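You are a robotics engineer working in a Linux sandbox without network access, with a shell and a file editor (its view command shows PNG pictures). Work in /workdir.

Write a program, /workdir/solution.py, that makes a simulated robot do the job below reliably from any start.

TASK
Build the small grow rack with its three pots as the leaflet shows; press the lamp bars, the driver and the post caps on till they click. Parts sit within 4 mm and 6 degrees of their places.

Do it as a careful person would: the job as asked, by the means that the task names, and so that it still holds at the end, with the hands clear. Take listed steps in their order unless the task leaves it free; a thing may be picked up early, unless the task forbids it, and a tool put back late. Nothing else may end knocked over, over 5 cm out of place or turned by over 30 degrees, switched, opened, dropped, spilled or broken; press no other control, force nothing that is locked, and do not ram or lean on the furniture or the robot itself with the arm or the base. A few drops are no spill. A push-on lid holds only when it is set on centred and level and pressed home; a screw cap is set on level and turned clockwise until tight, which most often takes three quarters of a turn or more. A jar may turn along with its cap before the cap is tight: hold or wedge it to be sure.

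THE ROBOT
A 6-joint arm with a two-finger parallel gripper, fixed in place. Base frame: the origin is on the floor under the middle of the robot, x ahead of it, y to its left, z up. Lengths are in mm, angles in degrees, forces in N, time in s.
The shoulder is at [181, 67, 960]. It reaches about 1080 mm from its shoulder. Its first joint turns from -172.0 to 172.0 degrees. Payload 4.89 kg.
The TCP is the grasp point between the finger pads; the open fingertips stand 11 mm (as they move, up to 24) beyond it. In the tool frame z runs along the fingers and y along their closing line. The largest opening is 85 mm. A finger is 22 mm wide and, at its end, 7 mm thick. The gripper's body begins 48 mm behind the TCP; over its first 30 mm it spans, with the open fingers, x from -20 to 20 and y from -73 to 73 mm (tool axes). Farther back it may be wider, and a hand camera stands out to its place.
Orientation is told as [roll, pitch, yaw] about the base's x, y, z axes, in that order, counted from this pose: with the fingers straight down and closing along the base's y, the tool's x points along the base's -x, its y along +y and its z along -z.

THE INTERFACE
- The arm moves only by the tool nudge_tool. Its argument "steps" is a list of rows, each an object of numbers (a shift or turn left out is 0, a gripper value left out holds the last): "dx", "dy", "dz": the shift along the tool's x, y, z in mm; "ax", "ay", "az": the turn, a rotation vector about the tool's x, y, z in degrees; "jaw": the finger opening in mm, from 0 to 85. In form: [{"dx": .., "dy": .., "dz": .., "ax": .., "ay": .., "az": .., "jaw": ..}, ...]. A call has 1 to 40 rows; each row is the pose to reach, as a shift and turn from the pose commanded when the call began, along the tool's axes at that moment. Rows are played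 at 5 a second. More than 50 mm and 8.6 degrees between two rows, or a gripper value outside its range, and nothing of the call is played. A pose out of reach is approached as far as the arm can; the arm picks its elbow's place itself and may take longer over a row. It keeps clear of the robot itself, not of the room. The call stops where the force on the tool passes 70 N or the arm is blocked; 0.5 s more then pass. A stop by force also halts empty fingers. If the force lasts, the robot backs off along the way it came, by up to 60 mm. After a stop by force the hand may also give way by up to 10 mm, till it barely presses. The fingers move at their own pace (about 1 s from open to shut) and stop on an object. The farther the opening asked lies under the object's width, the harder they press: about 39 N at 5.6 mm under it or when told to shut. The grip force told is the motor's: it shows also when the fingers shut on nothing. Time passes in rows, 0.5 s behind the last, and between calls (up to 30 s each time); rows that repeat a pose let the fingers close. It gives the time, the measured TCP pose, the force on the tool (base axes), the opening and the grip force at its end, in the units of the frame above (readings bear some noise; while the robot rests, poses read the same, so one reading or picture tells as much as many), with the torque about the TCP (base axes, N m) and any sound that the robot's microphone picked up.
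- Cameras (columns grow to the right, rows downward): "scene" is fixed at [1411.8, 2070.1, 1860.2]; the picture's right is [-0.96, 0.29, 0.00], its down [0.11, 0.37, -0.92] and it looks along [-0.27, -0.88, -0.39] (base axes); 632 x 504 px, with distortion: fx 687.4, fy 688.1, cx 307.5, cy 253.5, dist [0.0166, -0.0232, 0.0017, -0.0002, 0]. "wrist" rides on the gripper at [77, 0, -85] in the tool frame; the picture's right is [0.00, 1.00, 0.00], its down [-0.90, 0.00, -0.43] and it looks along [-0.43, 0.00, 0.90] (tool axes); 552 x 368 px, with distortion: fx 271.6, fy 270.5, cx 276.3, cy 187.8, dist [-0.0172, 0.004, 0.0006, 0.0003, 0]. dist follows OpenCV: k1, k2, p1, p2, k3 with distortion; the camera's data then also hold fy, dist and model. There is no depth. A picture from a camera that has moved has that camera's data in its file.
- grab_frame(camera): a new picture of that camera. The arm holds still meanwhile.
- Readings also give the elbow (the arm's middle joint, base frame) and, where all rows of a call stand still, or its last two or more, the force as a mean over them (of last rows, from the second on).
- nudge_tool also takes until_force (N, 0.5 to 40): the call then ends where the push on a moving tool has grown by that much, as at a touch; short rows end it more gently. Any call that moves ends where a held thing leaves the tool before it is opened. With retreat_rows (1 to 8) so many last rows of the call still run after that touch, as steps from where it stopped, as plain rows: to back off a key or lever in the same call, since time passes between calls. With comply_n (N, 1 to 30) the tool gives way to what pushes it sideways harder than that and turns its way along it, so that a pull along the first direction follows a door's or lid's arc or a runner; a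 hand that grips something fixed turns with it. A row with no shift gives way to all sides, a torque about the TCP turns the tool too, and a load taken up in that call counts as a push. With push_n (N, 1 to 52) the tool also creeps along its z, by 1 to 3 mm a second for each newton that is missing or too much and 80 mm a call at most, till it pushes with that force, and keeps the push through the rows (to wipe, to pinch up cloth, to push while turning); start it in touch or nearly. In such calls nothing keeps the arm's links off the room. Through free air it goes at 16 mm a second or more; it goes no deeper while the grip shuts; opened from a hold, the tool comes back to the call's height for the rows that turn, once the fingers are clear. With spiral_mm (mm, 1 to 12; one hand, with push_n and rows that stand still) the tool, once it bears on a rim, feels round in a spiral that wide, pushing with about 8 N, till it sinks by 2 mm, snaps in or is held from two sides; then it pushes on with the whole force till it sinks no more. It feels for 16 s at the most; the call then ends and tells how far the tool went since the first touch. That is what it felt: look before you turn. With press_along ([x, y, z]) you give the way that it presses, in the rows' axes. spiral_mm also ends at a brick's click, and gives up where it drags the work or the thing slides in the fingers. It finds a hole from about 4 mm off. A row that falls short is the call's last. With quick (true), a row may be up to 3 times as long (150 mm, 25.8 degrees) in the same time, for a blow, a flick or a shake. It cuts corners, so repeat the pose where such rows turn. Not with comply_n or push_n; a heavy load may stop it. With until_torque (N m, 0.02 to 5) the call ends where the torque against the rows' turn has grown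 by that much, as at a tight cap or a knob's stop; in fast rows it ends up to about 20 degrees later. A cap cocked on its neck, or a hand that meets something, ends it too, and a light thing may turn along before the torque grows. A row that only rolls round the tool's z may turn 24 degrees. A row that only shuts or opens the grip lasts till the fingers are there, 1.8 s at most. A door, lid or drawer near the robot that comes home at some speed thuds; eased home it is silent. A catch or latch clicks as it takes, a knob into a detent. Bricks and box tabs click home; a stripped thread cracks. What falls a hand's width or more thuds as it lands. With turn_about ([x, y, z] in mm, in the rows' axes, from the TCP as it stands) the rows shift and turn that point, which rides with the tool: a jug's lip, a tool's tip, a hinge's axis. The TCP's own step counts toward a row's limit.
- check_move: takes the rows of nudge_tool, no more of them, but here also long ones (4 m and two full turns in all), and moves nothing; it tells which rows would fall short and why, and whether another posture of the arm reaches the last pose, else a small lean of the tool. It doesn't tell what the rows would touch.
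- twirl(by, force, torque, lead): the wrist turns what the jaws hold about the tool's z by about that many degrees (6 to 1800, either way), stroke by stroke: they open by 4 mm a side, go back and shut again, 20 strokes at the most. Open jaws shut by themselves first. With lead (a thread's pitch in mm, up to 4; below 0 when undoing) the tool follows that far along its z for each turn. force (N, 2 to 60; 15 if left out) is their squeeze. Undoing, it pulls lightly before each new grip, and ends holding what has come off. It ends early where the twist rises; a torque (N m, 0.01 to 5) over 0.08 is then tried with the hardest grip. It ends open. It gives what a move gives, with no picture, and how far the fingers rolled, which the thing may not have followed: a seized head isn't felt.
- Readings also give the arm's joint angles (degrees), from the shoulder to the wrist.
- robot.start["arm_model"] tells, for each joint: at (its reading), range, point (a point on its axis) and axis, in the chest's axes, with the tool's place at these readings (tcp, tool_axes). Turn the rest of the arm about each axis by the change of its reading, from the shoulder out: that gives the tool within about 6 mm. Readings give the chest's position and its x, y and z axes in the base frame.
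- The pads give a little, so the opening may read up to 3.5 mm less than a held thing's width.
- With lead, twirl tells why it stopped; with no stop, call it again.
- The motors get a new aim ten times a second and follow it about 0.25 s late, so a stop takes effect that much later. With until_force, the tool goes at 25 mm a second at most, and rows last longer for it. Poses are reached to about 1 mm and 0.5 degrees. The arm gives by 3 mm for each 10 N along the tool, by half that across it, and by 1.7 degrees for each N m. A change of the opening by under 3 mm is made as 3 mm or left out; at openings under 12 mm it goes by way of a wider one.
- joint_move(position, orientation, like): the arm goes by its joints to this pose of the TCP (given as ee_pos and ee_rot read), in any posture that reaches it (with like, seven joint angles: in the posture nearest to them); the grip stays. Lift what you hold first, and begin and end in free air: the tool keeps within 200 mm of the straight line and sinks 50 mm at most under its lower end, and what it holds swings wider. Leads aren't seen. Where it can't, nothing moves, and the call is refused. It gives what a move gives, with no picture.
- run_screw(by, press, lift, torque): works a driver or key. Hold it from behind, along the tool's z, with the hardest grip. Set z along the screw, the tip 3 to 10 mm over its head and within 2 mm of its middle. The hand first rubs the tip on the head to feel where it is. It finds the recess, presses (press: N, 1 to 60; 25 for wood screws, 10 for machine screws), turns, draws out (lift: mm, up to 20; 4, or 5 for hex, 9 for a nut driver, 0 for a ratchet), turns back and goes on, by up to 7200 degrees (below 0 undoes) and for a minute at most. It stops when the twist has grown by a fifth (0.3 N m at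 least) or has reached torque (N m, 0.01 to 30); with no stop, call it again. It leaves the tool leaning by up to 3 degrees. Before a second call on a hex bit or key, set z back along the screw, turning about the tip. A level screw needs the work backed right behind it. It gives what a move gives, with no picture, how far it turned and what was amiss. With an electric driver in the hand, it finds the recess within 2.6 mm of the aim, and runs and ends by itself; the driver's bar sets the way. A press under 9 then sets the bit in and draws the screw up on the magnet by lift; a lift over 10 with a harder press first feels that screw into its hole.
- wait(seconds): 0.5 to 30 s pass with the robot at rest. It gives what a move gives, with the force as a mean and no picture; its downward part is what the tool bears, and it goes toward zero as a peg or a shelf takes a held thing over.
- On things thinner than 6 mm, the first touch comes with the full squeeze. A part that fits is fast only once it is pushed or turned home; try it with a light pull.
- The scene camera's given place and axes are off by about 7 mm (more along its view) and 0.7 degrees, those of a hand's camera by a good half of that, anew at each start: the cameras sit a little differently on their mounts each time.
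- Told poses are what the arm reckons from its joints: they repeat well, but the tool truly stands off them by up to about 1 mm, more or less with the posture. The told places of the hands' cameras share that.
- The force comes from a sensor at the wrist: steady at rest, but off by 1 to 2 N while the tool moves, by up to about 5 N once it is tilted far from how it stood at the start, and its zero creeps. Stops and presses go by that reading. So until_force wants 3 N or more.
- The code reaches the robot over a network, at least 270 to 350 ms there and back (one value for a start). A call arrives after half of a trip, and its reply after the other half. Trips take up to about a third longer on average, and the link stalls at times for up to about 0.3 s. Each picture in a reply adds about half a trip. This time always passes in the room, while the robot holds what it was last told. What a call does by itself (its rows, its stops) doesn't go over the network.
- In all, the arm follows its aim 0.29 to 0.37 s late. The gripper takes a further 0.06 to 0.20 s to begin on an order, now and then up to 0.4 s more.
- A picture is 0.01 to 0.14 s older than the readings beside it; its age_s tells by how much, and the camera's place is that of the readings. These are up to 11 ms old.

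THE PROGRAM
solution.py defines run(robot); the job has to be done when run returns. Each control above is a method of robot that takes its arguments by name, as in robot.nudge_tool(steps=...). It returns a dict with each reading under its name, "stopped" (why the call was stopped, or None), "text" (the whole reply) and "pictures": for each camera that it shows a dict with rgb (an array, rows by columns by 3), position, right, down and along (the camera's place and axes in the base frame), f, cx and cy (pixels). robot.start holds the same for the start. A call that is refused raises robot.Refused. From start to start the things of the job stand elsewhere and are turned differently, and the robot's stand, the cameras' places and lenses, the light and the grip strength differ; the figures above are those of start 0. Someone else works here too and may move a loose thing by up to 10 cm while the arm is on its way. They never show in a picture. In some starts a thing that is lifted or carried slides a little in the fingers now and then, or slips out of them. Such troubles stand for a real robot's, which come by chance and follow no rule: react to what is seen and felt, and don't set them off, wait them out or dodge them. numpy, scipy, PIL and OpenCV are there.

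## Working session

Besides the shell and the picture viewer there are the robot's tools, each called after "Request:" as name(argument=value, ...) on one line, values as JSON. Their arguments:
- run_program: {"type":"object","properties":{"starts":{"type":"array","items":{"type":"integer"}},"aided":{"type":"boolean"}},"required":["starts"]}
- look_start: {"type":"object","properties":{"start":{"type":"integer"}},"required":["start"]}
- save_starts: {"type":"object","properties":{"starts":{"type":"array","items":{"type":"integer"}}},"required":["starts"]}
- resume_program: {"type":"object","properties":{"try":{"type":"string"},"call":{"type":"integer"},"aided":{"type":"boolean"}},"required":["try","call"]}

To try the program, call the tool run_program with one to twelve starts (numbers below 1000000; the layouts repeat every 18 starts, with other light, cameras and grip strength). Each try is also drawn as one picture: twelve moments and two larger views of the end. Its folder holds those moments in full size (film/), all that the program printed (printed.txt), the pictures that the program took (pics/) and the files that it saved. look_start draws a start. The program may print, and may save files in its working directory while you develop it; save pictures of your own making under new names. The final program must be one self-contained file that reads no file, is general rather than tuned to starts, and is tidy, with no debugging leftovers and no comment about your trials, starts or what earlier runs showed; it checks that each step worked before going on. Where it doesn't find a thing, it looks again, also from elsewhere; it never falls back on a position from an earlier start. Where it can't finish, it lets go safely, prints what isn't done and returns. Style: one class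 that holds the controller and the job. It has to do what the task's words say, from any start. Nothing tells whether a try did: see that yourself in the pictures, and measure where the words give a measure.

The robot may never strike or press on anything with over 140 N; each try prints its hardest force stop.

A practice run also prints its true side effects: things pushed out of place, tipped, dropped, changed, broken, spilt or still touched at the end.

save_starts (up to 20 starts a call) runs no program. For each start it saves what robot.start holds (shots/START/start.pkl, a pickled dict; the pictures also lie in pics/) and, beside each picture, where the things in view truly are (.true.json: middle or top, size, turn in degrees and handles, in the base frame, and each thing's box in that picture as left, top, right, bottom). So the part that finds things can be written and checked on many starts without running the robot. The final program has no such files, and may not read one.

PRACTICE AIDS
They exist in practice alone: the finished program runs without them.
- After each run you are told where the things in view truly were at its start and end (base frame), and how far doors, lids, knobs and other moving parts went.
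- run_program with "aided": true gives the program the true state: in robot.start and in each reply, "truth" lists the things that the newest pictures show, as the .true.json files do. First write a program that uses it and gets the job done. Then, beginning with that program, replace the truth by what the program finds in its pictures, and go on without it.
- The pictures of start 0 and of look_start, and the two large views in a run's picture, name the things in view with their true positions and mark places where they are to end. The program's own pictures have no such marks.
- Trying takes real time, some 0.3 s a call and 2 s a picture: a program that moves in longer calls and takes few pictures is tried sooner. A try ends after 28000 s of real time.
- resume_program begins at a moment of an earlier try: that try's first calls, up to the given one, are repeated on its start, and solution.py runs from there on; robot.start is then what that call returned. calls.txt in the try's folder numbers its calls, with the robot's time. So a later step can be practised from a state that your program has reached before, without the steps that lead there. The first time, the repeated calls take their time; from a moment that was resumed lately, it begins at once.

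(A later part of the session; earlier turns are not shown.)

```bash
cd /workdir; cat src/f_handle.py
```

```text
    # ---------------------------------------------------------------- measuring a part

    def look_round(self, shape, pose, azimuths=(35, 145), slant=30):
        point = apply(pose, shape.middle + 50 * Z * self.stands(shape, pose))
        return self.look((point, 140 + 0.45 * shape.size, azimuth, slant) for azimuth in azimuths)

    def inspect(self, part):
        """Finds a loose part anew in close pictures."""
        shape, middle = part.shape, apply(part.pose, part.shape.middle)
        views = self.look_round(shape, part.pose)
        if not self.stands(shape, part.pose):
            views += self.look_at(middle, 140 + 0.3 * shape.size, 110, 0)
        self.forget(part)
        (pose, met), *_ = self.candidates(views, shape, 8, [part.pose], middle)
        if met < shape.sure * self.strictness:
            self.phantoms.append((shape, middle))
            raise self.Failed(f"the {part.name} isn't where it was seen")
        self.parts.append(part)
        part.pose = pose if self.stands(shape, pose) else self.orient(views, shape, pose)
        if angle(part.pose[:3, 2], Z) > 60:
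            side = heading(part.pose[:3, 1] if abs(part.pose[2, 1]) < 0.5 else part.pose[:3, 2])
            views += self.look_round(shape, part.pose, side + np.arange(0, 360, 90 if shape.area else 180), 45)
            part.pose = self.orient(views, shape, part.pose)
        dbg('INSPECT', part.name, part.pose)

    def refine(self, views, shape, pose):
        """Fits a loose part's pose closely; one that stands on level ground is taken to stand level."""
        pose, met = self.fit(views, shape, pose, (3, 3, 3, 5, 5, 4), (6, 4, 3, 3))
        level = self.set_down(shape, shift(*pose[:3, 3]) @ turn(Z, heading(pose[:3, 0])))
        if angle(pose[:3, 2], Z) < 8 and abs(level[2, 3] - pose[2, 3]) < 5:
            level, level_met = self.fit(views, shape, level, (2, 2, 0.3, 0.05, 0.05, 2), (4, 3, 3))
            if level_met > met - 0.06:
                return level, level_met
        return pose, met

    def orient(self, views, shape, pose):
        """Of the like-looking ways that a part may lie, the one that its outline, height and patterns agree with."""
        def likelihood(option):
            fitted, met = option
            upset = 0 if fitted[2, 2] > -0.7 or shape.area else 1 if shape is SHAPES["post"] else 0.04
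            return met - self.afloat(shape, fitted) + 0.15 * self.pattern_match(views, shape, fitted) - upset

        options = [self.refine(views, shape, pose)]
        options += [self.refine(views, shape, self.rolled(shape, options[0][0], roll)) for roll in shape.rolls]
        dbg('ORIENT', *[x for pose, met in options for x in (pose, met, self.pattern_match(views, shape, pose), likelihood((pose, met)))])
        return max(options, key=likelihood)[0]

    def pattern_match(self, views, shape, pose):
        """How well the faces that should be plain or patterned are so, from -1 to 1. Glare may hide a pattern."""
        total, weights = 0.0, 0.5
        for view in views:
            for side in shape.faces:
                points = apply(pose, side.points)
                facing = np.cos(np.radians(angle(pose[:3, :3] @ side.normal, view.pose[:3, 3] - points.mean((0, 1)))))
                pixels = self.project(view, points)
                seen = self.sample(view.free, pixels).min(0) > 0.9
                dull = seen & (self.sample(view.raw.min(2), pixels).mean(0) < 240)
                if facing > 0.35 and (seen if side.dots else dull).mean() > 0.4:
                    rgb = self.sample(view.rgb, pixels)[:, seen if side.dots else dull]
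                    values = rgb.max(2) + 1
                    if side.dots:
                        contrast = np.ptp(np.percentile(((rgb[..., 0] - rgb[..., 2]) / values).max(0), (20, 90)))
                    else:
                        contrast = np.percentile(np.ptp(values, axis=0) / values.max(0), 65)
                    if dull.mean() > 0.4 or contrast > side.contrast:
                        total += facing * side.sign * np.clip(1.5 * (contrast / side.contrast - 1), -1, 1)
                        weights += facing
        return total / weights

    def review_grip(self, bumped=False):
        """Measures how the held part sits in the fingers, where it may have slid, or swung if it was bumped."""
        part, shape = self.held, self.held.shape
        self.check_hold()
        view = self.snap()
        down, pads = -view.tool[2, :3] * [1, 0, 1], shift(z=tip_length(part.width) - 6)
        slips = [shift(*down * slide) for slide in shape.slides]
        slips += [pads @ turn(Y, swing) @ inverse(pads) for swing in shape.swings if bumped]
        axes, options = view.tool @ turn(Y, heading(part.taken[[2, 0], 2] + (1e-3, 0))), []
        guesses = [(0, 1, part.taken), (0.04, 1, part.grip)] + [(0.12, 2, slip @ part.taken) for slip in slips]
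        for doubt, looseness, guess in guesses:
            spread = np.array(part.plan.grip.play or shape.play) * looseness
            pose, met = self.fit([view], shape, view.tool @ guess, spread, (5, 3, 3), axes, True)
            options.append((met - doubt, inverse(view.tool) @ pose))
        part.grip = max([(0.25, part.grip), *options], key=itemgetter(0))[1]
        dbg('GRIP', part.name, part.grip[:3, 3] - part.taken[:3, 3], rotation_vector(part.grip @ inverse(part.taken)), np.array([o[0] for o in options]))

    def check_hold(self):
        if self.reading["width"] < self.held.width - max(1.5, 0.2 * self.held.width):
            raise self.Failed(f"the {self.held.name} has slipped out")

    # ---------------------------------------------------------------- choosing a grip

    def strain(self, pose, grip, obstacles, lift, bearable=np.inf):
        """The cost of taking or leaving something with the tool at a pose, and the opening to do it with."""
        best, margin = (np.inf, None), 0.5 - 8 * (1 - self.strictness)
        awkward = angle(pose[:3, 2], -Z) / 15 + abs(heading(pose[:3, 0]) % 360 - 270) / 200
        awkward += 4 * sum(np.linalg.norm((pose - snag)[:3] * [20, 20, 20, 1]) < 4 for snag in self.snags)
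        if pose[2, 2] > -0.5 or awkward > bearable:
            return best
        arms = [self.posture(end) for end in (pose, pose @ shift(z=-grip.hover), shift(z=lift) @ pose)]
        if any(arm is None for arm in arms) or self.clearance(np.vstack(arms), obstacles) < 2:
            return best
        shut = np.vstack([carry(pose, hand_balls(grip.width)), arms[0]])
        if any(self.clearance(shut + [0, 0, z, 0], obstacles) < margin for z in np.linspace(0, lift, 4)):
            return best
        for gap in (8, 5, 3):
            opening = min(grip.width + 2 * gap, 85)
            way_in = [carry(pose @ shift(z=-back), hand_balls(opening)) for back in np.linspace(0, grip.hover, 3)]
            if awkward + (8 - gap) / 4 < min(best[0], bearable):
                gaps = np.r_[self.gaps(shut, obstacles), self.gaps(np.vstack(way_in), obstacles)]
                if gaps.min() > margin:
                    tightness = (8 - gap) / 4 + 2 * ramp(gaps.min(), 3, 0) + np.sum(ramp(gaps, 8, 0) ** 2) / 10
                    best = min(best, (awkward + tightness, opening))
        return best

    def best_turn(self, shape, poses, grip, obstacles, lift):
        """Of some poses of a part and their like-looking turns, the best for a grip: cost, opening and pose."""
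        best = np.inf, None, None
        options = [pose @ like for pose in poses for like in shape.turns if abs((pose @ like @ grip.pose)[2, 1]) < 0.8]
        for pose in sorted(options, key=lambda pose: (pose @ grip.pose)[1, 0]):
            cost, opening = self.strain(pose @ grip.pose, grip, obstacles, lift, best[0])
            if cost < best[0]:
                best = cost, opening, pose
        return best

    @staticmethod
    def lift(shape):
        """How far a part goes straight up before it is carried off."""
        return 20 if shape.height < 100 else 40

    def takes(self, shape, pose, grips, obstacles):
        """The ways to take a part at a pose, the best first."""
        ways = []
        for grip in grips:
            cost, opening, start = self.best_turn(shape, [pose], grip, obstacles, self.lift(shape))
            if cost < np.inf:
                ways.append(SimpleNamespace(cost=cost + grip.cost, grip=grip, start=start, opening=opening))
        return sorted(ways, key=lambda way: way.cost)

    def plan(self, part, takes, goals, lift):
        """The best of some ways to take a part that also brings it to one of some goals, or None."""
        obstacles, best = self.obstacles([part]), None
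        for take in takes:
            if best is None or take.cost < best.total:
                cost, release, end = self.best_turn(part.shape, goals, take.grip, obstacles, lift)
                if take.cost + cost < (best.total if best else np.inf):
                    best = SimpleNamespace(**vars(take), total=take.cost + cost, end=end, release=release)
        return best

    def handy(self, part, pose):
        """Whether a part at a pose will be easy to take or to right, even beside the finished rack."""
        shape, tilt = part.shape, angle(pose[:3, 2], Z)
        grips = shape.grips + [grip for grip in shape.spare_grips if grip.slant < tilt - 20 or part.name == "bar"]
        takes = self.takes(shape, pose, grips, self.obstacles([part, *self.loose("post")], FINISHED_RACK))
        return bool(takes) and takes[0].cost < (4 if tilt < 45 else 10)

    def plan_relay(self, part):
        """The best way to bring a part to a free spot on the mat, as nearly upright as can be, or None."""
        shape, tilt = part.shape, angle(part.pose[:3, 2], Z)
        takes = self.takes(shape, part.pose, shape.grips + shape.spare_grips, self.obstacles([part]))
        obstacles = self.obstacles([part], FINISHED_RACK)
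        spots = [np.array([x, y, 0.0]) for x in range(MAT[0] + 37, MAT[1], 30) for y in range(MAT[2] + 33, 60, 30)]
        spots.sort(key=lambda spot: np.linalg.norm(spot - part.pose[:3, 3]))
        rests = [turn(X, rest) for rest in shape.rests if rest == shape.rests[0] or abs(rest) < tilt - 15]
        if tilt > 45 and part.name != "post":
            rests.append(shift(*-part.pose[:3, 3]) @ part.pose)
        for rest in rests if takes else ():
            lean, falls = angle(rest[:3, 2], Z), self.topples(rest)
            plans, tried = [], 0
            for spot in spots:
                goals = (self.lay(shape, shift(*spot) @ turn(Z, yaw) @ rest)
                         for yaw in range(0, 360 if lean else 360 // len(shape.turns), 30))
                goals = [shift(z=3 * falls) @ goal for goal in goals if self.has_room(shape, goal, obstacles)]
                goals = [goal for goal in goals if falls or self.handy(part, goal)]
                if goals:
                    tried += 1
                    plans += filter(None, [self.plan(part, takes, goals, 30)])
                if tried > 30 or len(plans) > 3:
                    break
            if plans:
                return min(plans, key=lambda plan: plan.total)
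        return None

    @staticmethod
    def topples(pose):
        """Whether a part at a pose stands on an edge."""
        return 25 < angle(pose[:3, 2], Z) % 90 < 60

    def has_room(self, shape, pose, obstacles):
        """Whether a part would lie steady at a pose, with free space all round it."""
        points = apply(pose, shape.hull[::3])
        ground = self.ground(points + [[[-8, -8, 0]], [[8, 8, 0]]])
        if ground.max() != 0 or ground.min() < 0 and not shape.bridges or points[:, 1].min() < BENCH[2] + 20:
            return False
        points[:, 2] = 22
        return self.clearance(np.c_[points, np.full(len(points), 20)], obstacles) > 0

    # ---------------------------------------------------------------- taking and leaving

    def pick(self, part, plan):
        """Takes a part and lifts it. A grip that doesn't get hold of it stays noted as a snag."""
        dbg('PLAN', plan.total, plan.grip.pose, plan.start, plan.end, plan.opening, plan.release)
        target = plan.start @ plan.grip.pose
        self.snags.append(target)
        self.set_jaw(plan.opening)
        self.travel(target @ shift(z=-plan.grip.hover))
        if not self.stands(part.shape, part.pose):
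            pose, met = self.fit([self.snap()], part.shape, plan.start, (2, 2, 0.3, 0.1, 0.1, 1), (8, 4, 3))
            dbg('HOVER', part.name, plan.start, pose, met)
            if met < 0.4 * part.shape.sure:
                raise self.Failed(f"the {part.name} has been moved")
        if all(self.feel(target[:3, 3] - self.aim[:3, 3], 6, step) for step in (4, 2)):
            raise self.Failed(f"the fingers met something on their way to the {part.name}")
        self.set_jaw(0)
        if abs(self.reading["width"] - plan.grip.width) > min(4, 0.6 * plan.grip.width):
            raise self.Failed(f"the fingers missed the {part.name}")
        self.snags.pop()
        nominal = inverse(plan.grip.pose)
        offset = apply(inverse(self.tool), target[:3, 3]) * [1, 0, 1]
        part.grip = part.taken = shift(*offset) @ nominal
        self.held, part.width, part.plan = part, self.reading["width"], plan
        self.move(shift(z=self.lift(part.shape)) @ self.aim, step=8)
        self.review_grip()
        sag = self.lift(part.shape) - self.height_over(plan.start)
        if sag > 5:
            self.move(shift(z=sag) @ self.aim, step=8)

    def height_over(self, goal):
        return apply(self.tool @ self.held.grip, self.held.shape.middle)[2] - apply(goal, self.held.shape.middle)[2]

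    def insert(self, goal, entry, clicks=False):
        """Lowers the held part into its place; entry is the height over it at which it may meet a rim."""
        part = self.held
        self.travel(shift(z=entry + 25) @ goal @ inverse(part.grip))
        self.clicked = False
        for k, (x, y, slack) in enumerate(PROBES):
            self.review_grip(bumped=k > 0)
            self.move(shift(x, y, entry + 6) @ goal @ inverse(part.grip), step=10)
            self.feel(-(entry + 12) * Z, 6, 1.5)
            dbg('DOWN', part.name, inverse(goal) @ self.tool @ part.grip)
            if clicks and self.height_over(goal) < entry - 1.5 + 2 * slack:
                self.press(self.height_over(goal) + 2)
                dbg('PRESS', part.name, inverse(goal) @ self.tool @ part.grip, self.clicked)
            elif 3 < self.height_over(goal) < entry - 4:
                self.feel(-(self.height_over(goal) + 6) * Z, 14, 1.5)
                dbg('DOWN2', part.name, inverse(goal) @ self.tool @ part.grip)
            self.check_hold()
            if self.height_over(goal) < 3 + slack * (not clicks) or clicks and self.clicked:
                return
            self.move(shift(z=entry + 8 - self.height_over(goal)) @ self.aim, step=8)
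        raise self.Failed(f"the {part.name} won't go into its place")

    def press(self, way):
        """Presses down over a way, harder and harder, until a click is heard."""
        bottom = self.tool[2, 3] - way
        for force in (14, 24, 38):
            if not self.clicked:
                self.feel((bottom - 0.35 * force - self.aim[2, 3]) * Z, force, 1)
                dbg('STAGE', force, self.tool[2, 3] - bottom, self.clicked)

    def press_home(self, part):
        """Presses a part that lies in its place with the shut fingers until it clicks."""
        reach = part.shape.core[-1, 0]
        tips = grips(0, part.shape.height + 2)
        for x in (0, reach * 0.8, -reach * 0.8) if reach > 30 else (0, 0):
            takes = self.takes(part.shape, part.pose @ shift(x), tips, self.obstacles([part]))
            if takes and not self.clicked:
                above = shift(z=10) @ takes[0].start @ takes[0].grip.pose
                self.set_jaw(0)
                self.travel(above)
                self.press(18)
                dbg('FINGER', part.name, self.tool, self.clicked)
                self.move(shift(z=30) @ above, step=15)
        if not self.clicked:
            raise self.Failed(f"the {part.name} hasn't clicked")

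    def put_down(self, goal):
        """Lowers the held part until it bears on the mat."""
        part = self.held
        self.travel(shift(z=30) @ goal @ inverse(part.grip))
        self.review_grip()
        self.move(shift(z=12) @ goal @ inverse(part.grip), step=10)
        self.feel(-20 * Z, 4, 1.5)
        dbg('PUT', part.name, goal, self.tool @ part.grip)

    def let_go(self, opening):
        """Opens the fingers and draws them back; from a part on its edge they go level, which tips it over."""
        part, self.held = self.held, None
        part.pose = self.tool @ part.grip
        back = -part.plan.grip.hover * self.aim[:3, 2]
        if self.topples(part.pose):
            self.set_jaw(part.width + 3)
            self.move(shift(*1.4 * back[:2], 2) @ self.aim, step=4)
            back = back[2] * Z
        else:
            self.set_jaw(opening)
        self.move(shift(*back) @ self.aim, step=8)
```

```bash
cd /workdir; cat src/g_job.py src/z_run.py; sed -n 843,925p runs/058_start137/log.txt | cut -c1-220; echo ......; sed -n 1836,1895p runs/058_start137/log.txt | cut -c1-220
```

```text
    # ---------------------------------------------------------------- the job

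    def relay(self, part):
        """Moves a part to where it is better to take, righting it as far as one grip can. Tells whether it could."""
        plan = self.plan_relay(part)
        if plan:
            self.pick(part, plan)
            self.put_down(plan.end)
            self.let_go(plan.release)
        return bool(plan)

    def shove(self, part):
        """Pushes a bar along its length with the shut fingers until an end stands free. Tells whether it could."""
        shape, obstacles = part.shape, self.obstacles([part])
        for yaw, y, twist in product((0, 180), (0, 6, -6), (0, 180)):
            frame = shift(*apply(part.pose, shape.middle)) @ turn(Z, heading(part.pose[:3, 0]) + yaw)
            start = frame @ shift(-shape.size / 2 - 18, y, tip_length(0) + 1) @ turn(Z, twist) @ DOWN
            way = 43 * frame[:3, 0]
            pushed = shift(*0.84 * way) @ part.pose
            path = [shift(*offset) @ start for offset in (30 * Z, 0 * Z, way, way + 30 * Z)]
            if (min(self.room(pose, hand_balls(0), obstacles) for pose in path) > 0
                    and self.vacant(shape, pushed, [part]) and self.takes(shape, pushed, shape.spare_grips, obstacles)):
                self.set_jaw(0)
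                self.travel(path[0])
                if self.feel(-30 * Z, 6) or self.feel(way, 6):
                    raise self.Failed(f"the {part.name} can't be pushed along")
                part.pose = pushed
                self.move(shift(*-0.1 * way + 30 * Z) @ self.aim, step=10)
                return True
        return False

    def tidy(self):
        """Moves the small parts that the growing rack would shut in."""
        self.survey()
        for part in self.loose("cap") + self.loose("driver") + self.loose("collar"):
            if part.pose[1, 3] > -110 and abs(part.pose[0, 3]) < 220 and not self.handy(part, part.pose):
                self.inspect(part)
                if not self.handy(part, part.pose):
                    self.relay(part)

    def free_hand(self):
        """Puts back what the hand still holds, or else sets it down where it is, and draws the fingers away."""
        part = self.held
        if part:
            try:
                self.play([self.aim] * 4)
                self.check_hold()
                if part.name == "post" and part.plan.start[2, 2] > 0.9:
                    self.insert(part.plan.start, 25)
                else:
                    self.put_down(part.plan.start)
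            except self.Failed:
                with suppress(self.Failed):
                    if self.reading["width"] > part.width / 2:
                        self.feel(-max(self.aim[2, 3], 1) * Z, 4, 3)
        self.held = None
        self.set_jaw(part.plan.opening if part else max(self.jaw, self.reading["width"] + 6))
        balls, obstacles = hand_balls(self.reading["width"]), self.obstacles(extra=[])
        away = self.aim @ shift(z=-25)
        if self.room(away, balls, obstacles) > np.clip(self.room(self.aim, balls, obstacles) - 1, -30, 9):
            self.move(away, step=10)
        self.move(*self.corners([pose for k, pose in enumerate(self.rise(self.aim, balls, obstacles))
                                 if k < 3 or pose[2, 3] < 170]), step=25)
        if self.posture(self.aim, 6) is None:
            self.move(shift(0, -150, 330) @ turn(Z, 90) @ DOWN)

    def fetch(self, step, goal):
        """Takes a part for a step, after righting it or bringing it within reach if need be. Gives the plan."""
        if not self.loose(step.name):
            self.phantoms = []
            raise self.Failed(f"no {step.name} is to be seen")
        for part in sorted(self.loose(step.name), key=lambda part: np.linalg.norm(part.pose[:2, 3] - goal[:2, 3])):
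            for _ in range(5):
                self.inspect(part)
                takes = self.takes(part.shape, part.pose, part.shape.grips, self.obstacles([part]))
                plan = self.plan(part, takes, [goal], step.entry + 25)
                if plan:
                    self.pick(part, plan)
                    return plan
                if not (self.relay(part) or part.name == "bar" and self.strictness < 0.9 and self.shove(part)):
                    break
        raise self.Failed(f"the {step.name} can't be taken")

    def confirm(self, part, goal):
        """Checks in new pictures that a part sits in its place, and follows the base shelf if it has been nudged."""
        shape = part.shape
        views = self.look_round(shape, goal)
        base, met = self.fit(views, self.base.shape, self.base.pose, (1, 1, 0.01, 0.01, 0.01, 0.5))
        dbg('BASE', base, met)
        if met > 0.6:
            self.base.pose = base
        spread = (0.6, 0.6, 1, 0.4, 0.4, 0.01) if part.name == "post" else (1.5, 1.5, 0.7, 0.1, 0.1, 2)
        seated, met = self.fit(views, shape, goal, spread)
        other, other_met = self.fit(views, shape, part.pose, (4, 4, 4, 6, 6, 4), (10, 6, 4, 3, 3))
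        dbg('CHECK', part.name, goal, seated, met, other, other_met)
        part.pose = other if other_met > met + 0.2 else seated
        if (max(met, other_met) < 0.6 * shape.sure or angle(part.pose[:3, 2], Z) > 5
                or np.linalg.norm(apply(part.pose, shape.middle) - apply(goal, shape.middle)) > 3.5):
            raise self.Failed(f"the {part.name} doesn't sit in its place")

    def build_in(self, step):
        """Does a step of the leaflet and gives the part that it took."""
        self.survey()
        carrier = self.done[step.carrier].pose
        goal = (carrier if carrier[0, 0] > 0 else carrier @ turn(Z, 180)) @ step.place
        dbg('=====', step.name, goal)
        plan = self.fetch(step, goal)
        part = self.held
        self.landings = [(step.name, shift(z=z) @ plan.end) for z in (0, step.entry)]
        self.insert(plan.end, step.entry, step.clicks)
        self.let_go(plan.release)
        if step.clicks and self.clicked:
            part.pose = plan.end
        else:
            self.confirm(part, plan.end)
            if step.clicks:
                self.press_home(part)
        part.built_in, self.landings = True, []
        return part

    def persist(self, action, *arguments):
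        """Does something; after a mishap it frees the hand and tries again, with everything to be found anew."""
        for attempt in range(1, ATTEMPTS + 1):
            self.strictness = 1.06 - 0.06 * attempt
            try:
                return action(*arguments)
            except self.MISHAPS as trouble:
                dbg('TROUBLE', trouble)
                with suppress(*self.MISHAPS):
                    self.free_hand()
                self.uncharted = UNCHARTED
                if attempt == ATTEMPTS:
                    raise
                print(f"Trying again: {trouble}.")
        return None

    def build(self):
        try:
            self.persist(self.calibrate)
            for label, step in LEAFLET.items():
                if label in ("tray", "post 1", "frame"):
                    with suppress(*self.MISHAPS):
                        self.persist(self.tidy)
                if label == "post 1":
                    self.reference = self.persist(self.look, WATCHING_LOOKS)
                self.done[label] = self.persist(self.build_in, step)
            print("The rack is built.")
        except self.MISHAPS as trouble:
            print(f"Stopped: {trouble}. Not done: {', '.join(label for label in LEAFLET if label not in self.done)}.")
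        with suppress(*self.MISHAPS):
            self.look_at(100 * Z, 330, 90, 40)


def run(robot):
    RackBuilder(robot).build()
===== bar [0.5 34.9 163.7|-0.0 -0.0 -0.1]
  #587 t1458.9 n21  [-46.5 5.3 299.1|-0.1 -14.8 35.0] w 85.1 g 0.1 F [0.2 0.9 0.7]
  #588 pic
  #589 t1464.2 n19  [49.3 5.5 299.1|-0.1 -14.5 144.9] w 85.1 g 0.1 F [ 0.6 -0.4  1.5]
  #590 pic
  #591 t1469.8 n21  [31.6 49.9 275.0|0.1 25.2 20.1] w 85.1 g 0.0 F [ 0.7 -0.7  1.4]
  #592 pic
candidates [1.7 38.7 170.6|-0.3 0.0 179.6] 0.7
ORIENT [1.5 38.9 170.9|-1.7 0.0 179.6] 0.7 0.43 0.57 [1.5 28.2 184.3|95.0 -0.7 179.9] 0.52 -0.26 0.29 [1.6 38.4 186.9|178.3 0.1 179.6] 0.7 -0.75 0.35 [1.5 44.2 182.9|-85.0 -0.7 179.9] 0.52 0.49 0.4
INSPECT bar [1.5 38.9 170.9|-1.7 0.0 179.6]
PLAN 1.67 [-0.0 0.0 26.9|180.0 0.0 180.0] [1.5 38.9 170.9|-1.7 0.0 179.6] [0.5 34.9 163.7|0.0 0.0 179.9] 36 36
  #593 t1474.8 n2  [31.5 49.8 274.8|0.1 25.2 20.1] w 36.4 g 0.1 F [ 1.1 -0.9  1.2]
  #594 t1481.0 n26  [2.0 37.2 220.8|-1.6 0.1 179.5] w 36.4 g 0.1 F [0.7 0.4 1. ]
  #595 pic
HOVER bar [1.5 38.9 170.9|-1.7 0.0 179.6] [2.1 39.2 171.1|-1.7 0.1 179.5] 0.84
  #596 t1483.7 n6 {'until_force': 6} [1.8 38.0 198.3|-1.6 0.1 179.5] w 36.4 g 0.2 F [0.6 0.5 1.3]
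  #597 t1485.7 n2  [1.8 38.0 198.5|-1.6 0.1 179.5] w 20.0 g 37.9 F [0.6 0.7 1.6]
  #598 t1487.5 n4  [1.9 38.2 218.2|-1.6 0.1 179.5] w 20.0 g 37.9 F [ 0.7  1.  -0.3]
  #599 pic
GRIP bar [ 0.02  0.2  -0.7 ] [0.05 0.15 0.06] [0.99 0.95 0.86 0.87 0.87 0.87 0.59]
  #600 t1489.3 n2  [1.1 34.9 221.9|0.2 -0.1 180.0] w 20.0 g 38.1 F [ 0.6  0.6 -0. ]
  #601 pic
GRIP bar [-0.02  0.23 -0.25] [ 0.07 -0.18  0.11] [0.91 0.87 0.8  0.78 0.79 0.79 0.66]
  #602 t1491.5 n3  [1.0 34.8 203.1|0.1 0.4 180.0] w 20.0 g 37.9 F [0.8 0.6 0.3]
  #603 t1494.3 n13 {'until_force': 6} [0.4 34.8 194.9|-0.2 -0.5 180.0] w 20.0 g 37.6 F [1.  0.9 2. ] stopped in row 10: FORCE; 
DOWN bar [0.6 0.3 3.8|-0.3 -0.7 -0.1]
  #604 t1497.3 n11 {'until_force': 14} [0.5 35.0 194.7|-0.1 -0.5 -179.9] w 20.0 g 37.4 F [0.9 0.9 1.8] stopped in row 11: FORCE; 
STAGE 14 5.63 False
  #605 t1501.7 n15 {'until_force': 24} [0.8 35.0 194.6|-0.2 -0.3 -179.9] w 20.0 g 37.9 F [0.9 0.5 2.2] stopped in row 15: FORCE; 
STAGE 24 5.53 False
  #606 t1506.4 n19 {'until_force': 38} [0.6 35.8 194.3|-0.7 -0.1 -179.9] w 20.0 g 37.5 F [ 0.6  0.  33.2]
STAGE 38 5.23 False
PRESS bar [0.2 -1.0 3.2|-0.8 -0.3 0.0] False
  #607 t1508.0 n3  [0.7 35.6 194.4|-0.6 -0.1 -179.9] w 20.0 g 37.8 F [ 0.4  0.1 16.4]
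  #608 pic
GRIP bar [ 0.11 -0.11 -2.52] [-0.08  0.81 -0.13] [0.99 0.9  0.87 0.87 0.87 0.85 0.85 0.84 0.87]
  #609 t1509.9 n2  [0.8 34.8 195.3|0.2 -0.3 179.7] w 20.0 g 37.8 F [0.8 0.6 2.7]
  #610 t1511.7 n13 {'until_force': 6} [0.7 34.5 194.7|0.1 -0.1 179.8] w 20.0 g 37.6 F [0.6 0.9 1.6] stopped in row 5: FORCE; 
DOWN bar [0.0 0.3 5.9|0.2 0.7 -0.0]
  #611 t1514.5 n13 {'until_force': 14} [1.0 34.6 194.7|0.2 -0.2 179.8] w 20.0 g 37.7 F [0.1 0.9 1.4] stopped in row 10: FORCE; 
STAGE 14 7.9 False
  #612 t1518.7 n17 {'until_force': 24} [0.1 34.3 194.7|0.1 -0.2 179.9] w 20.0 g 37.3 F [1.6 0.6 3. ] stopped in row 16: FORCE; 
STAGE 24 7.9 False
  #613 t1524.1 n22 {'until_force': 38} [-0.5 34.9 193.9|-0.6 -0.6 179.9] w 20.0 g 37.3 F [ 2.2 -0.3 38.9]
STAGE 38 7.1 False
PRESS bar [1.4 -0.4 5.1|-0.5 0.2 0.1] False
  #614 t1525.6 n3  [-0.5 34.7 193.9|-0.5 -0.6 179.9] w 20.0 g 37.8 F [ 1.8  0.4 24.2]
TROUBLE the arm fell short of a pose
  #615 t1527.4 n4  [-0.5 34.7 193.9|-0.5 -0.6 179.9] w 20.0 g 38.2 F [ 2.   0.4 24.1]
  #616 t1529.0 n3  [1.3 37.9 213.0|-0.6 -0.8 179.3] w 20.0 g 37.3 F [0.4 0.8 0.2]
  #617 t1531.6 n40 {'until_force': 4} [1.4 37.9 194.3|-0.7 -0.8 179.3] w 20.0 g 37.8 F [0.6 0.3 1.2] stopped in row 9: FORCE; 
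  #618 t1533.1 n2  [1.5 38.0 194.3|-0.7 -0.8 179.3] w 36.0 g 0.2 F [0.6 0.6 1.1]
  #619 t1534.9 n4  [1.4 38.2 219.5|-0.7 -0.8 179.3] w 36.0 g 0.1 F [0.4 0.4 0.3]
  #620 t1536.4 n2  [1.7 37.8 243.2|-0.7 -0.8 179.3] w 36.0 g 0.0 F [0.6 0.6 0.5]
  #621 t1540.1 n14  [421.2 -136.5 248.6|0.1 7.2 90.0] w 36.0 g 0.2 F [-0.4  0.7  0.1]
  #622 t1542.3 n2  [420.9 -136.4 248.6|0.1 7.3 90.1] w 85.1 g 0.1 F [-0.1  0.9  0.5]
  #623 pic
  #624 t1545.0 n6  [210.3 -136.5 248.7|0.0 7.3 90.1] w 85.1 g 0.0 F [0.9 1.2 0.2]
  #625 pic
  #626 t1547.6 n6  [0.3 -136.9 247.8|0.0 7.3 90.1] w 85.1 g 0.1 F [0.4 0.9 0.2]
  #627 pic
  #628 t1552.3 n15  [-50.5 -132.7 191.2|0.0 -22.6 165.0] w 85.1 g 0.0 F [ 1.4 -0.8  1.9]
  #629 pic
  #630 t1556.3 n12  [-375.8 -167.1 235.7|-0.2 -2.8 119.9] w 85.1 g 0.0 F [0.4 0.3 0.7]
  #631 pic
  #632 t1559.3 n7  [-132.8 -64.9 286.0|0.0 -4.5 160.0] w 85.1 g 0.1 F [0.4 0.1 0.9]
  #633 pic
candidates [-15.9 -241.7 -4.9|3.9 -0.8 178.9] 0.68 [-15.9 -241.8 -5.8|3.6 -0.5 178.9] 0.68 [5.3 28.5 168.9|-2.5 -2.7 179.4] 0.51 [0.5 34.6 172.1|-3.8 -0.7 178.2] 0.49 [2.7 35.0 171.6|-4.3 -0.6 178.1] 0.49 [-39.2 52.3 79.
candidates [210.7 70.8 -0.3|-0.2 0.1 90.1] 1.0 [210.6 70.7 -0.0|-0.0 0.0 90.0] 1.0 [196.8 54.9 30.0|101.7 90.0 101.7] 1.0
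candidates [-169.4 -100.2 -0.3|-1.5 1.7 -0.4] 0.96 [-169.1 -100.1 -0.1|0.0 0.0 0.5] 0.96 [-159.4 -161.6 -0.2|0.0 0.0 2.0] 0.94 [155.7 -184.8 0.1|0.0 0.0 1.5] 0.93 [-159.8 -161.5 -0.5|-0.1 2.7 1.3] 0.93 [155.7 -184.7 0.0|
  #634 t1577.3 n13  [388.7 -89.8 205.2|0.1 0.3 169.8] w 85.1 g 0.1 F [0.3 0.6 0.6]
  #635 pic
  #636 t1580.4 n8  [185.4 89.6 204.4|-0.2 0.6 160.2] w 85.1 g 0.0 F [0.8 0.3 0.8]
  #637 pic
  #638 t1584.0 n10  [-26.0 71.7 215.7|0.1 -9.5 160.1] w 85.1 g 0.1 F [0.8 0.1 1.3]
  #639 pic
  #640 t1589.2 n17  [-334.4 -139.6 205.1|-0.1 0.4 85.1] w 85.1 g 0.1 F [0.4 0.3 1. ]
  #641 pic
candidates [-15.9 -241.7 -4.9|3.9 -0.8 178.9] 0.68 [1.7 38.2 167.3|-4.3 -1.5 178.9] 0.61 [-13.0 38.5 167.7|-4.4 -1.7 178.9] 0.48 [-13.0 38.5 167.7|-4.5 -1.7 178.9] 0.48
parts base [0.1 -0.6 -0.0|0.0 0.0 0.2] tray [-0.3 -0.4 23.8|-0.0 0.0 -180.0] kale pot [-74.2 -0.9 27.2|-0.0 -0.0 89.8] shiso pot [-1.8 -0.8 27.4|0.0 -0.0 0.4] radish pot [72.7 -0.4 27.4|0.0 -0.0 -0.1] post [134.9 62.6 5.
===== bar [0.5 34.9 163.7|-0.0 -0.0 -0.1]
  #642 t1594.7 n10  [-45.4 4.3 296.0|0.2 -14.6 35.0] w 85.1 g 0.1 F [-0.   0.3  0.9]
  #643 pic
......
===== cap [-134.5 61.0 169.1|-0.0 -0.0 -0.1]
  #1257 t3053.5 n19  [-152.4 -156.5 59.0|-0.0 -4.4 35.0] w 84.8 g 0.0 F [0.5 0.6 1.2]
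  #1258 pic
  #1259 t3058.3 n17  [-166.0 -156.2 59.3|-0.2 -4.7 145.2] w 84.8 g 0.0 F [1.3 0.3 1. ]
  #1260 pic
  #1261 t3061.2 n7  [-188.7 -146.8 45.2|0.0 25.6 155.1] w 84.8 g 0.1 F [-0.1  1.6 -0.2]
  #1262 pic
candidates [-159.6 -161.0 0.1|-0.5 -0.8 6.6] 0.98 [-159.1 -160.8 0.1|3.1 -0.7 -58.7] 0.97 [-159.9 -160.6 0.0|1.5 -1.3 60.4] 0.95
ORIENT [-159.7 -161.0 0.0|-0.0 -0.0 6.9] 0.98 0.75 1.09 [-159.8 -161.0 15.9|179.5 -0.8 7.3] 0.97 -0.84 0.83
INSPECT cap [-159.7 -161.0 0.0|-0.0 -0.0 6.9]
PLAN 3.93 [-6.6 0.0 29.1|180.0 16.0 180.0] [-159.7 -161.0 0.0|-0.0 0.0 96.9] [-134.5 61.0 169.1|-0.0 0.0 89.9] 35.6 35.6
  #1263 t3065.6 n2  [-188.7 -146.7 45.0|0.0 25.6 155.1] w 35.6 g 0.0 F [ 0.1  1.7 -0. ]
  #1264 t3070.3 n18  [-157.5 -173.7 51.2|0.1 -15.9 97.0] w 35.6 g 0.1 F [ 1.  -0.1  1.6]
  #1265 pic
HOVER cap [-159.7 -161.0 0.0|-0.0 0.0 96.9] [-159.7 -160.9 0.0|-0.0 0.0 96.9] 1.0
  #1266 t3072.9 n6 {'until_force': 6} [-158.9 -167.0 29.4|0.1 -15.9 97.0] w 35.6 g 0.1 F [ 1.2 -0.2  1.4]
  #1267 t3074.7 n2  [-158.9 -167.0 29.4|0.1 -15.9 97.0] w 19.6 g 37.3 F [1.  0.  1.2]
  #1268 t3076.5 n4  [-158.8 -167.1 49.2|0.1 -15.9 97.0] w 19.6 g 37.9 F [0.8 0.1 0.5]
  #1269 pic
GRIP cap [-0.35  0.04 -0.51] [-0.    0.01 -0.  ] [ 1.    0.96 -0.12  0.88 -0.12 -0.12 -0.02]
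  #1270 t3081.5 n17  [-133.7 54.7 233.2|-0.3 -16.1 90.0] w 19.6 g 37.9 F [ 1.2 -0.8  1.7]
  #1271 pic
GRIP cap [-0.41  0.05 -0.64] [ 0.  0. -0.] [ 0.98  0.96 -0.12  0.88 -0.12 -0.12  0.11]
  #1272 t3083.6 n3  [-133.8 54.5 214.6|-0.3 -16.1 90.0] w 19.6 g 38.6 F [1.3 0.  1.5]
  #1273 t3086.6 n16 {'until_force': 6} [-134.1 54.9 206.7|0.1 -15.9 89.9] w 19.6 g 37.8 F [1.1 0.1 2.4] stopped in row 11: FORCE; 
DOWN cap [0.2 -0.3 9.0|0.1 0.1 -0.0]
  #1274 t3089.8 n16 {'until_force': 14} [-134.2 55.2 206.5|0.1 -16.4 89.9] w 19.6 g 37.8 F [1.7 0.3 3.4] stopped in row 12: FORCE; 
STAGE 14 10.76 False
  #1275 t3094.5 n20 {'until_force': 24} [-134.2 55.2 206.4|-0.1 -16.1 89.9] w 19.6 g 37.8 F [1.1 0.4 4.7] stopped in row 19: FORCE; 
STAGE 24 10.66 False
  #1276 t3100.3 n24 {'until_force': 38} [-133.9 54.2 205.3|-0.1 -17.2 89.8] w 19.6 g 38.1 F [ 0.4  0.7 40.3]
STAGE 38 9.56 False
PRESS cap [0.2 -0.6 7.7|-0.1 -1.2 -0.2] False
  #1277 t3101.8 n3  [-134.1 54.5 205.5|-0.1 -16.6 89.9] w 19.6 g 38.0 F [ 0.9  0.8 24.1]
TROUBLE the arm fell short of a pose
  #1278 t3103.6 n4  [-134.1 54.5 205.5|-0.1 -16.6 89.9] w 19.6 g 38.3 F [ 1.   0.4 23.7]
  #1279 t3108.6 n19  [-159.1 -169.3 47.1|0.2 -15.8 96.6] w 19.6 g 37.2 F [0.8 0.  1.6]
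  #1280 t3111.1 n16 {'until_force': 4} [-159.5 -169.7 29.0|0.2 -15.7 96.6] w 19.6 g 37.7 F [1.1 0.1 1.7] stopped in row 9: FORCE; 
  #1281 t3112.9 n2  [-159.4 -169.6 29.1|0.2 -15.7 96.6] w 35.6 g 0.1 F [1.  0.  1.7]
  #1282 t3114.6 n4  [-158.8 -176.0 53.0|0.2 -15.8 96.6] w 36.0 g 0.0 F [1.3 0.  1. ]
  #1283 t3116.8 n6  [-158.8 -175.7 161.0|0.1 -15.4 96.7] w 36.0 g 0.1 F [ 0.9 -0.4  1.1]
  #1284 t3120.9 n15  [420.6 -133.9 248.2|0.2 7.6 90.0] w 35.6 g 0.1 F [0.2 0.4 0.1]
  #1285 t3123.1 n2  [420.4 -133.8 248.3|0.2 7.6 90.0] w 85.1 g 0.2 F [ 0.1  0.3 -0. ]
  #1286 pic
  #1287 t3125.8 n6  [209.7 -135.6 248.2|0.1 7.6 90.0] w 85.1 g 0.0 F [0.6 0.6 0.2]
  #1288 pic
  #1289 t3128.6 n6  [-0.1 -136.1 248.4|0.1 7.6 90.0] w 85.1 g 0.2 F [1.  0.6 0.1]
  #1290 pic
  #1291 t3133.3 n15  [-51.0 -132.5 191.8|0.2 -22.5 165.2] w 85.1 g 0.1 F [ 1.6 -1.1  1.3]
  #1292 pic
  #1293 t3137.3 n12  [-375.9 -168.0 235.7|-0.3 -2.4 120.2] w 85.1 g 0.0 F [1.1 0.1 0.5]
  #1294 pic
  #1295 t3140.1 n7  [-132.8 -65.1 285.8|-0.3 -4.8 160.0] w 85.1 g 0.0 F [ 0.5 -0.1  0.7]
  #1296 pic
candidates [143.3 -75.4 190.7|32.9 -1.1 30.6] 0.94 [-160.4 -164.1 -0.1|0.0 0.0 0.8] 0.93 [-160.4 -164.2 -0.1|0.0 0.0 7.1] 0.93 [-124.7 42.7 167.9|23.6 -3.8 58.6] 0.86 [-125.3 44.3 162.9|3.0 10.9 1.1] 0.85 [142.0 -75.6 18
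parts base [-0.1 0.0 -0.0|0.0 0.0 -0.0] tray [-0.3 -0.4 23.8|-0.0 0.0 -180.0] kale pot [-74.2 -0.9 27.2|-0.0 -0.0 89.8] shiso pot [-1.8 -0.8 27.4|0.0 -0.0 0.4] radish pot [72.7 -0.4 27.4|0.0 -0.0 -0.1] post [134.9 62.6 5
===== cap [-134.5 61.0 169.1|-0.0 -0.0 -0.1]
  #1297 t3148.0 n19  [-153.2 -160.4 58.5|0.1 -4.9 35.1] w 85.1 g 0.1 F [0.7 0.7 1.1]
  #1298 pic
  #1299 t3152.9 n17  [-166.5 -159.0 59.0|0.0 -4.7 145.0] w 85.1 g 0.0 F [ 1.2 -0.1  0.3]
```

```bash
cd /workdir; grep -l "fell short" runs/0[45]*/printed.txt runs/0[45]*/log.txt 2>/dev/null; echo; grep -h "^DOWN cap\|^DOWN bar\|^DOWN driver" runs/05[0-8]*/log.txt | awk '{print $2, int(substr($5,1,index($5,"|")-1)+0.5)}' | sort | uniq -c | sort -k2,2 -k3,3n; grep -h -B1 "^STAGE" runs/05[0-8]*/log.txt | grep until_force | awk '{print $5, ($0 ~ /stopped/)?"stopped":"through"}' | sort | uniq -c; grep -h "^STAGE" runs/05[0-8]*/log.txt | awk '{print $2,$4}' | sort | uniq -c
```

```text
runs/042_start17/printed.txt
runs/047_start13/printed.txt
runs/058_start137/printed.txt
runs/042_start17/log.txt
runs/047_start13/log.txt
runs/058_start137/log.txt

      5 bar 0
     11 bar 1
     45 bar 2
      9 bar 3
      7 bar 4
      1 bar 5
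      4 bar 6
      1 bar 8
      1 bar 12
     12 cap 0
     80 cap 1
      9 cap 2
      1 cap 3
      1 cap 8
      3 cap 9
      2 cap 10
      2 cap 12
     10 driver 1
     16 driver 2
      3 driver 6
      2 driver 7
      1 driver 8
    216 14} stopped
     43 14} through
     60 24} stopped
    147 24} through
     14 38} stopped
     60 38} through
    207 14 False
     52 14 True
     74 24 False
    133 24 True
     71 38 False
      3 38 True
```

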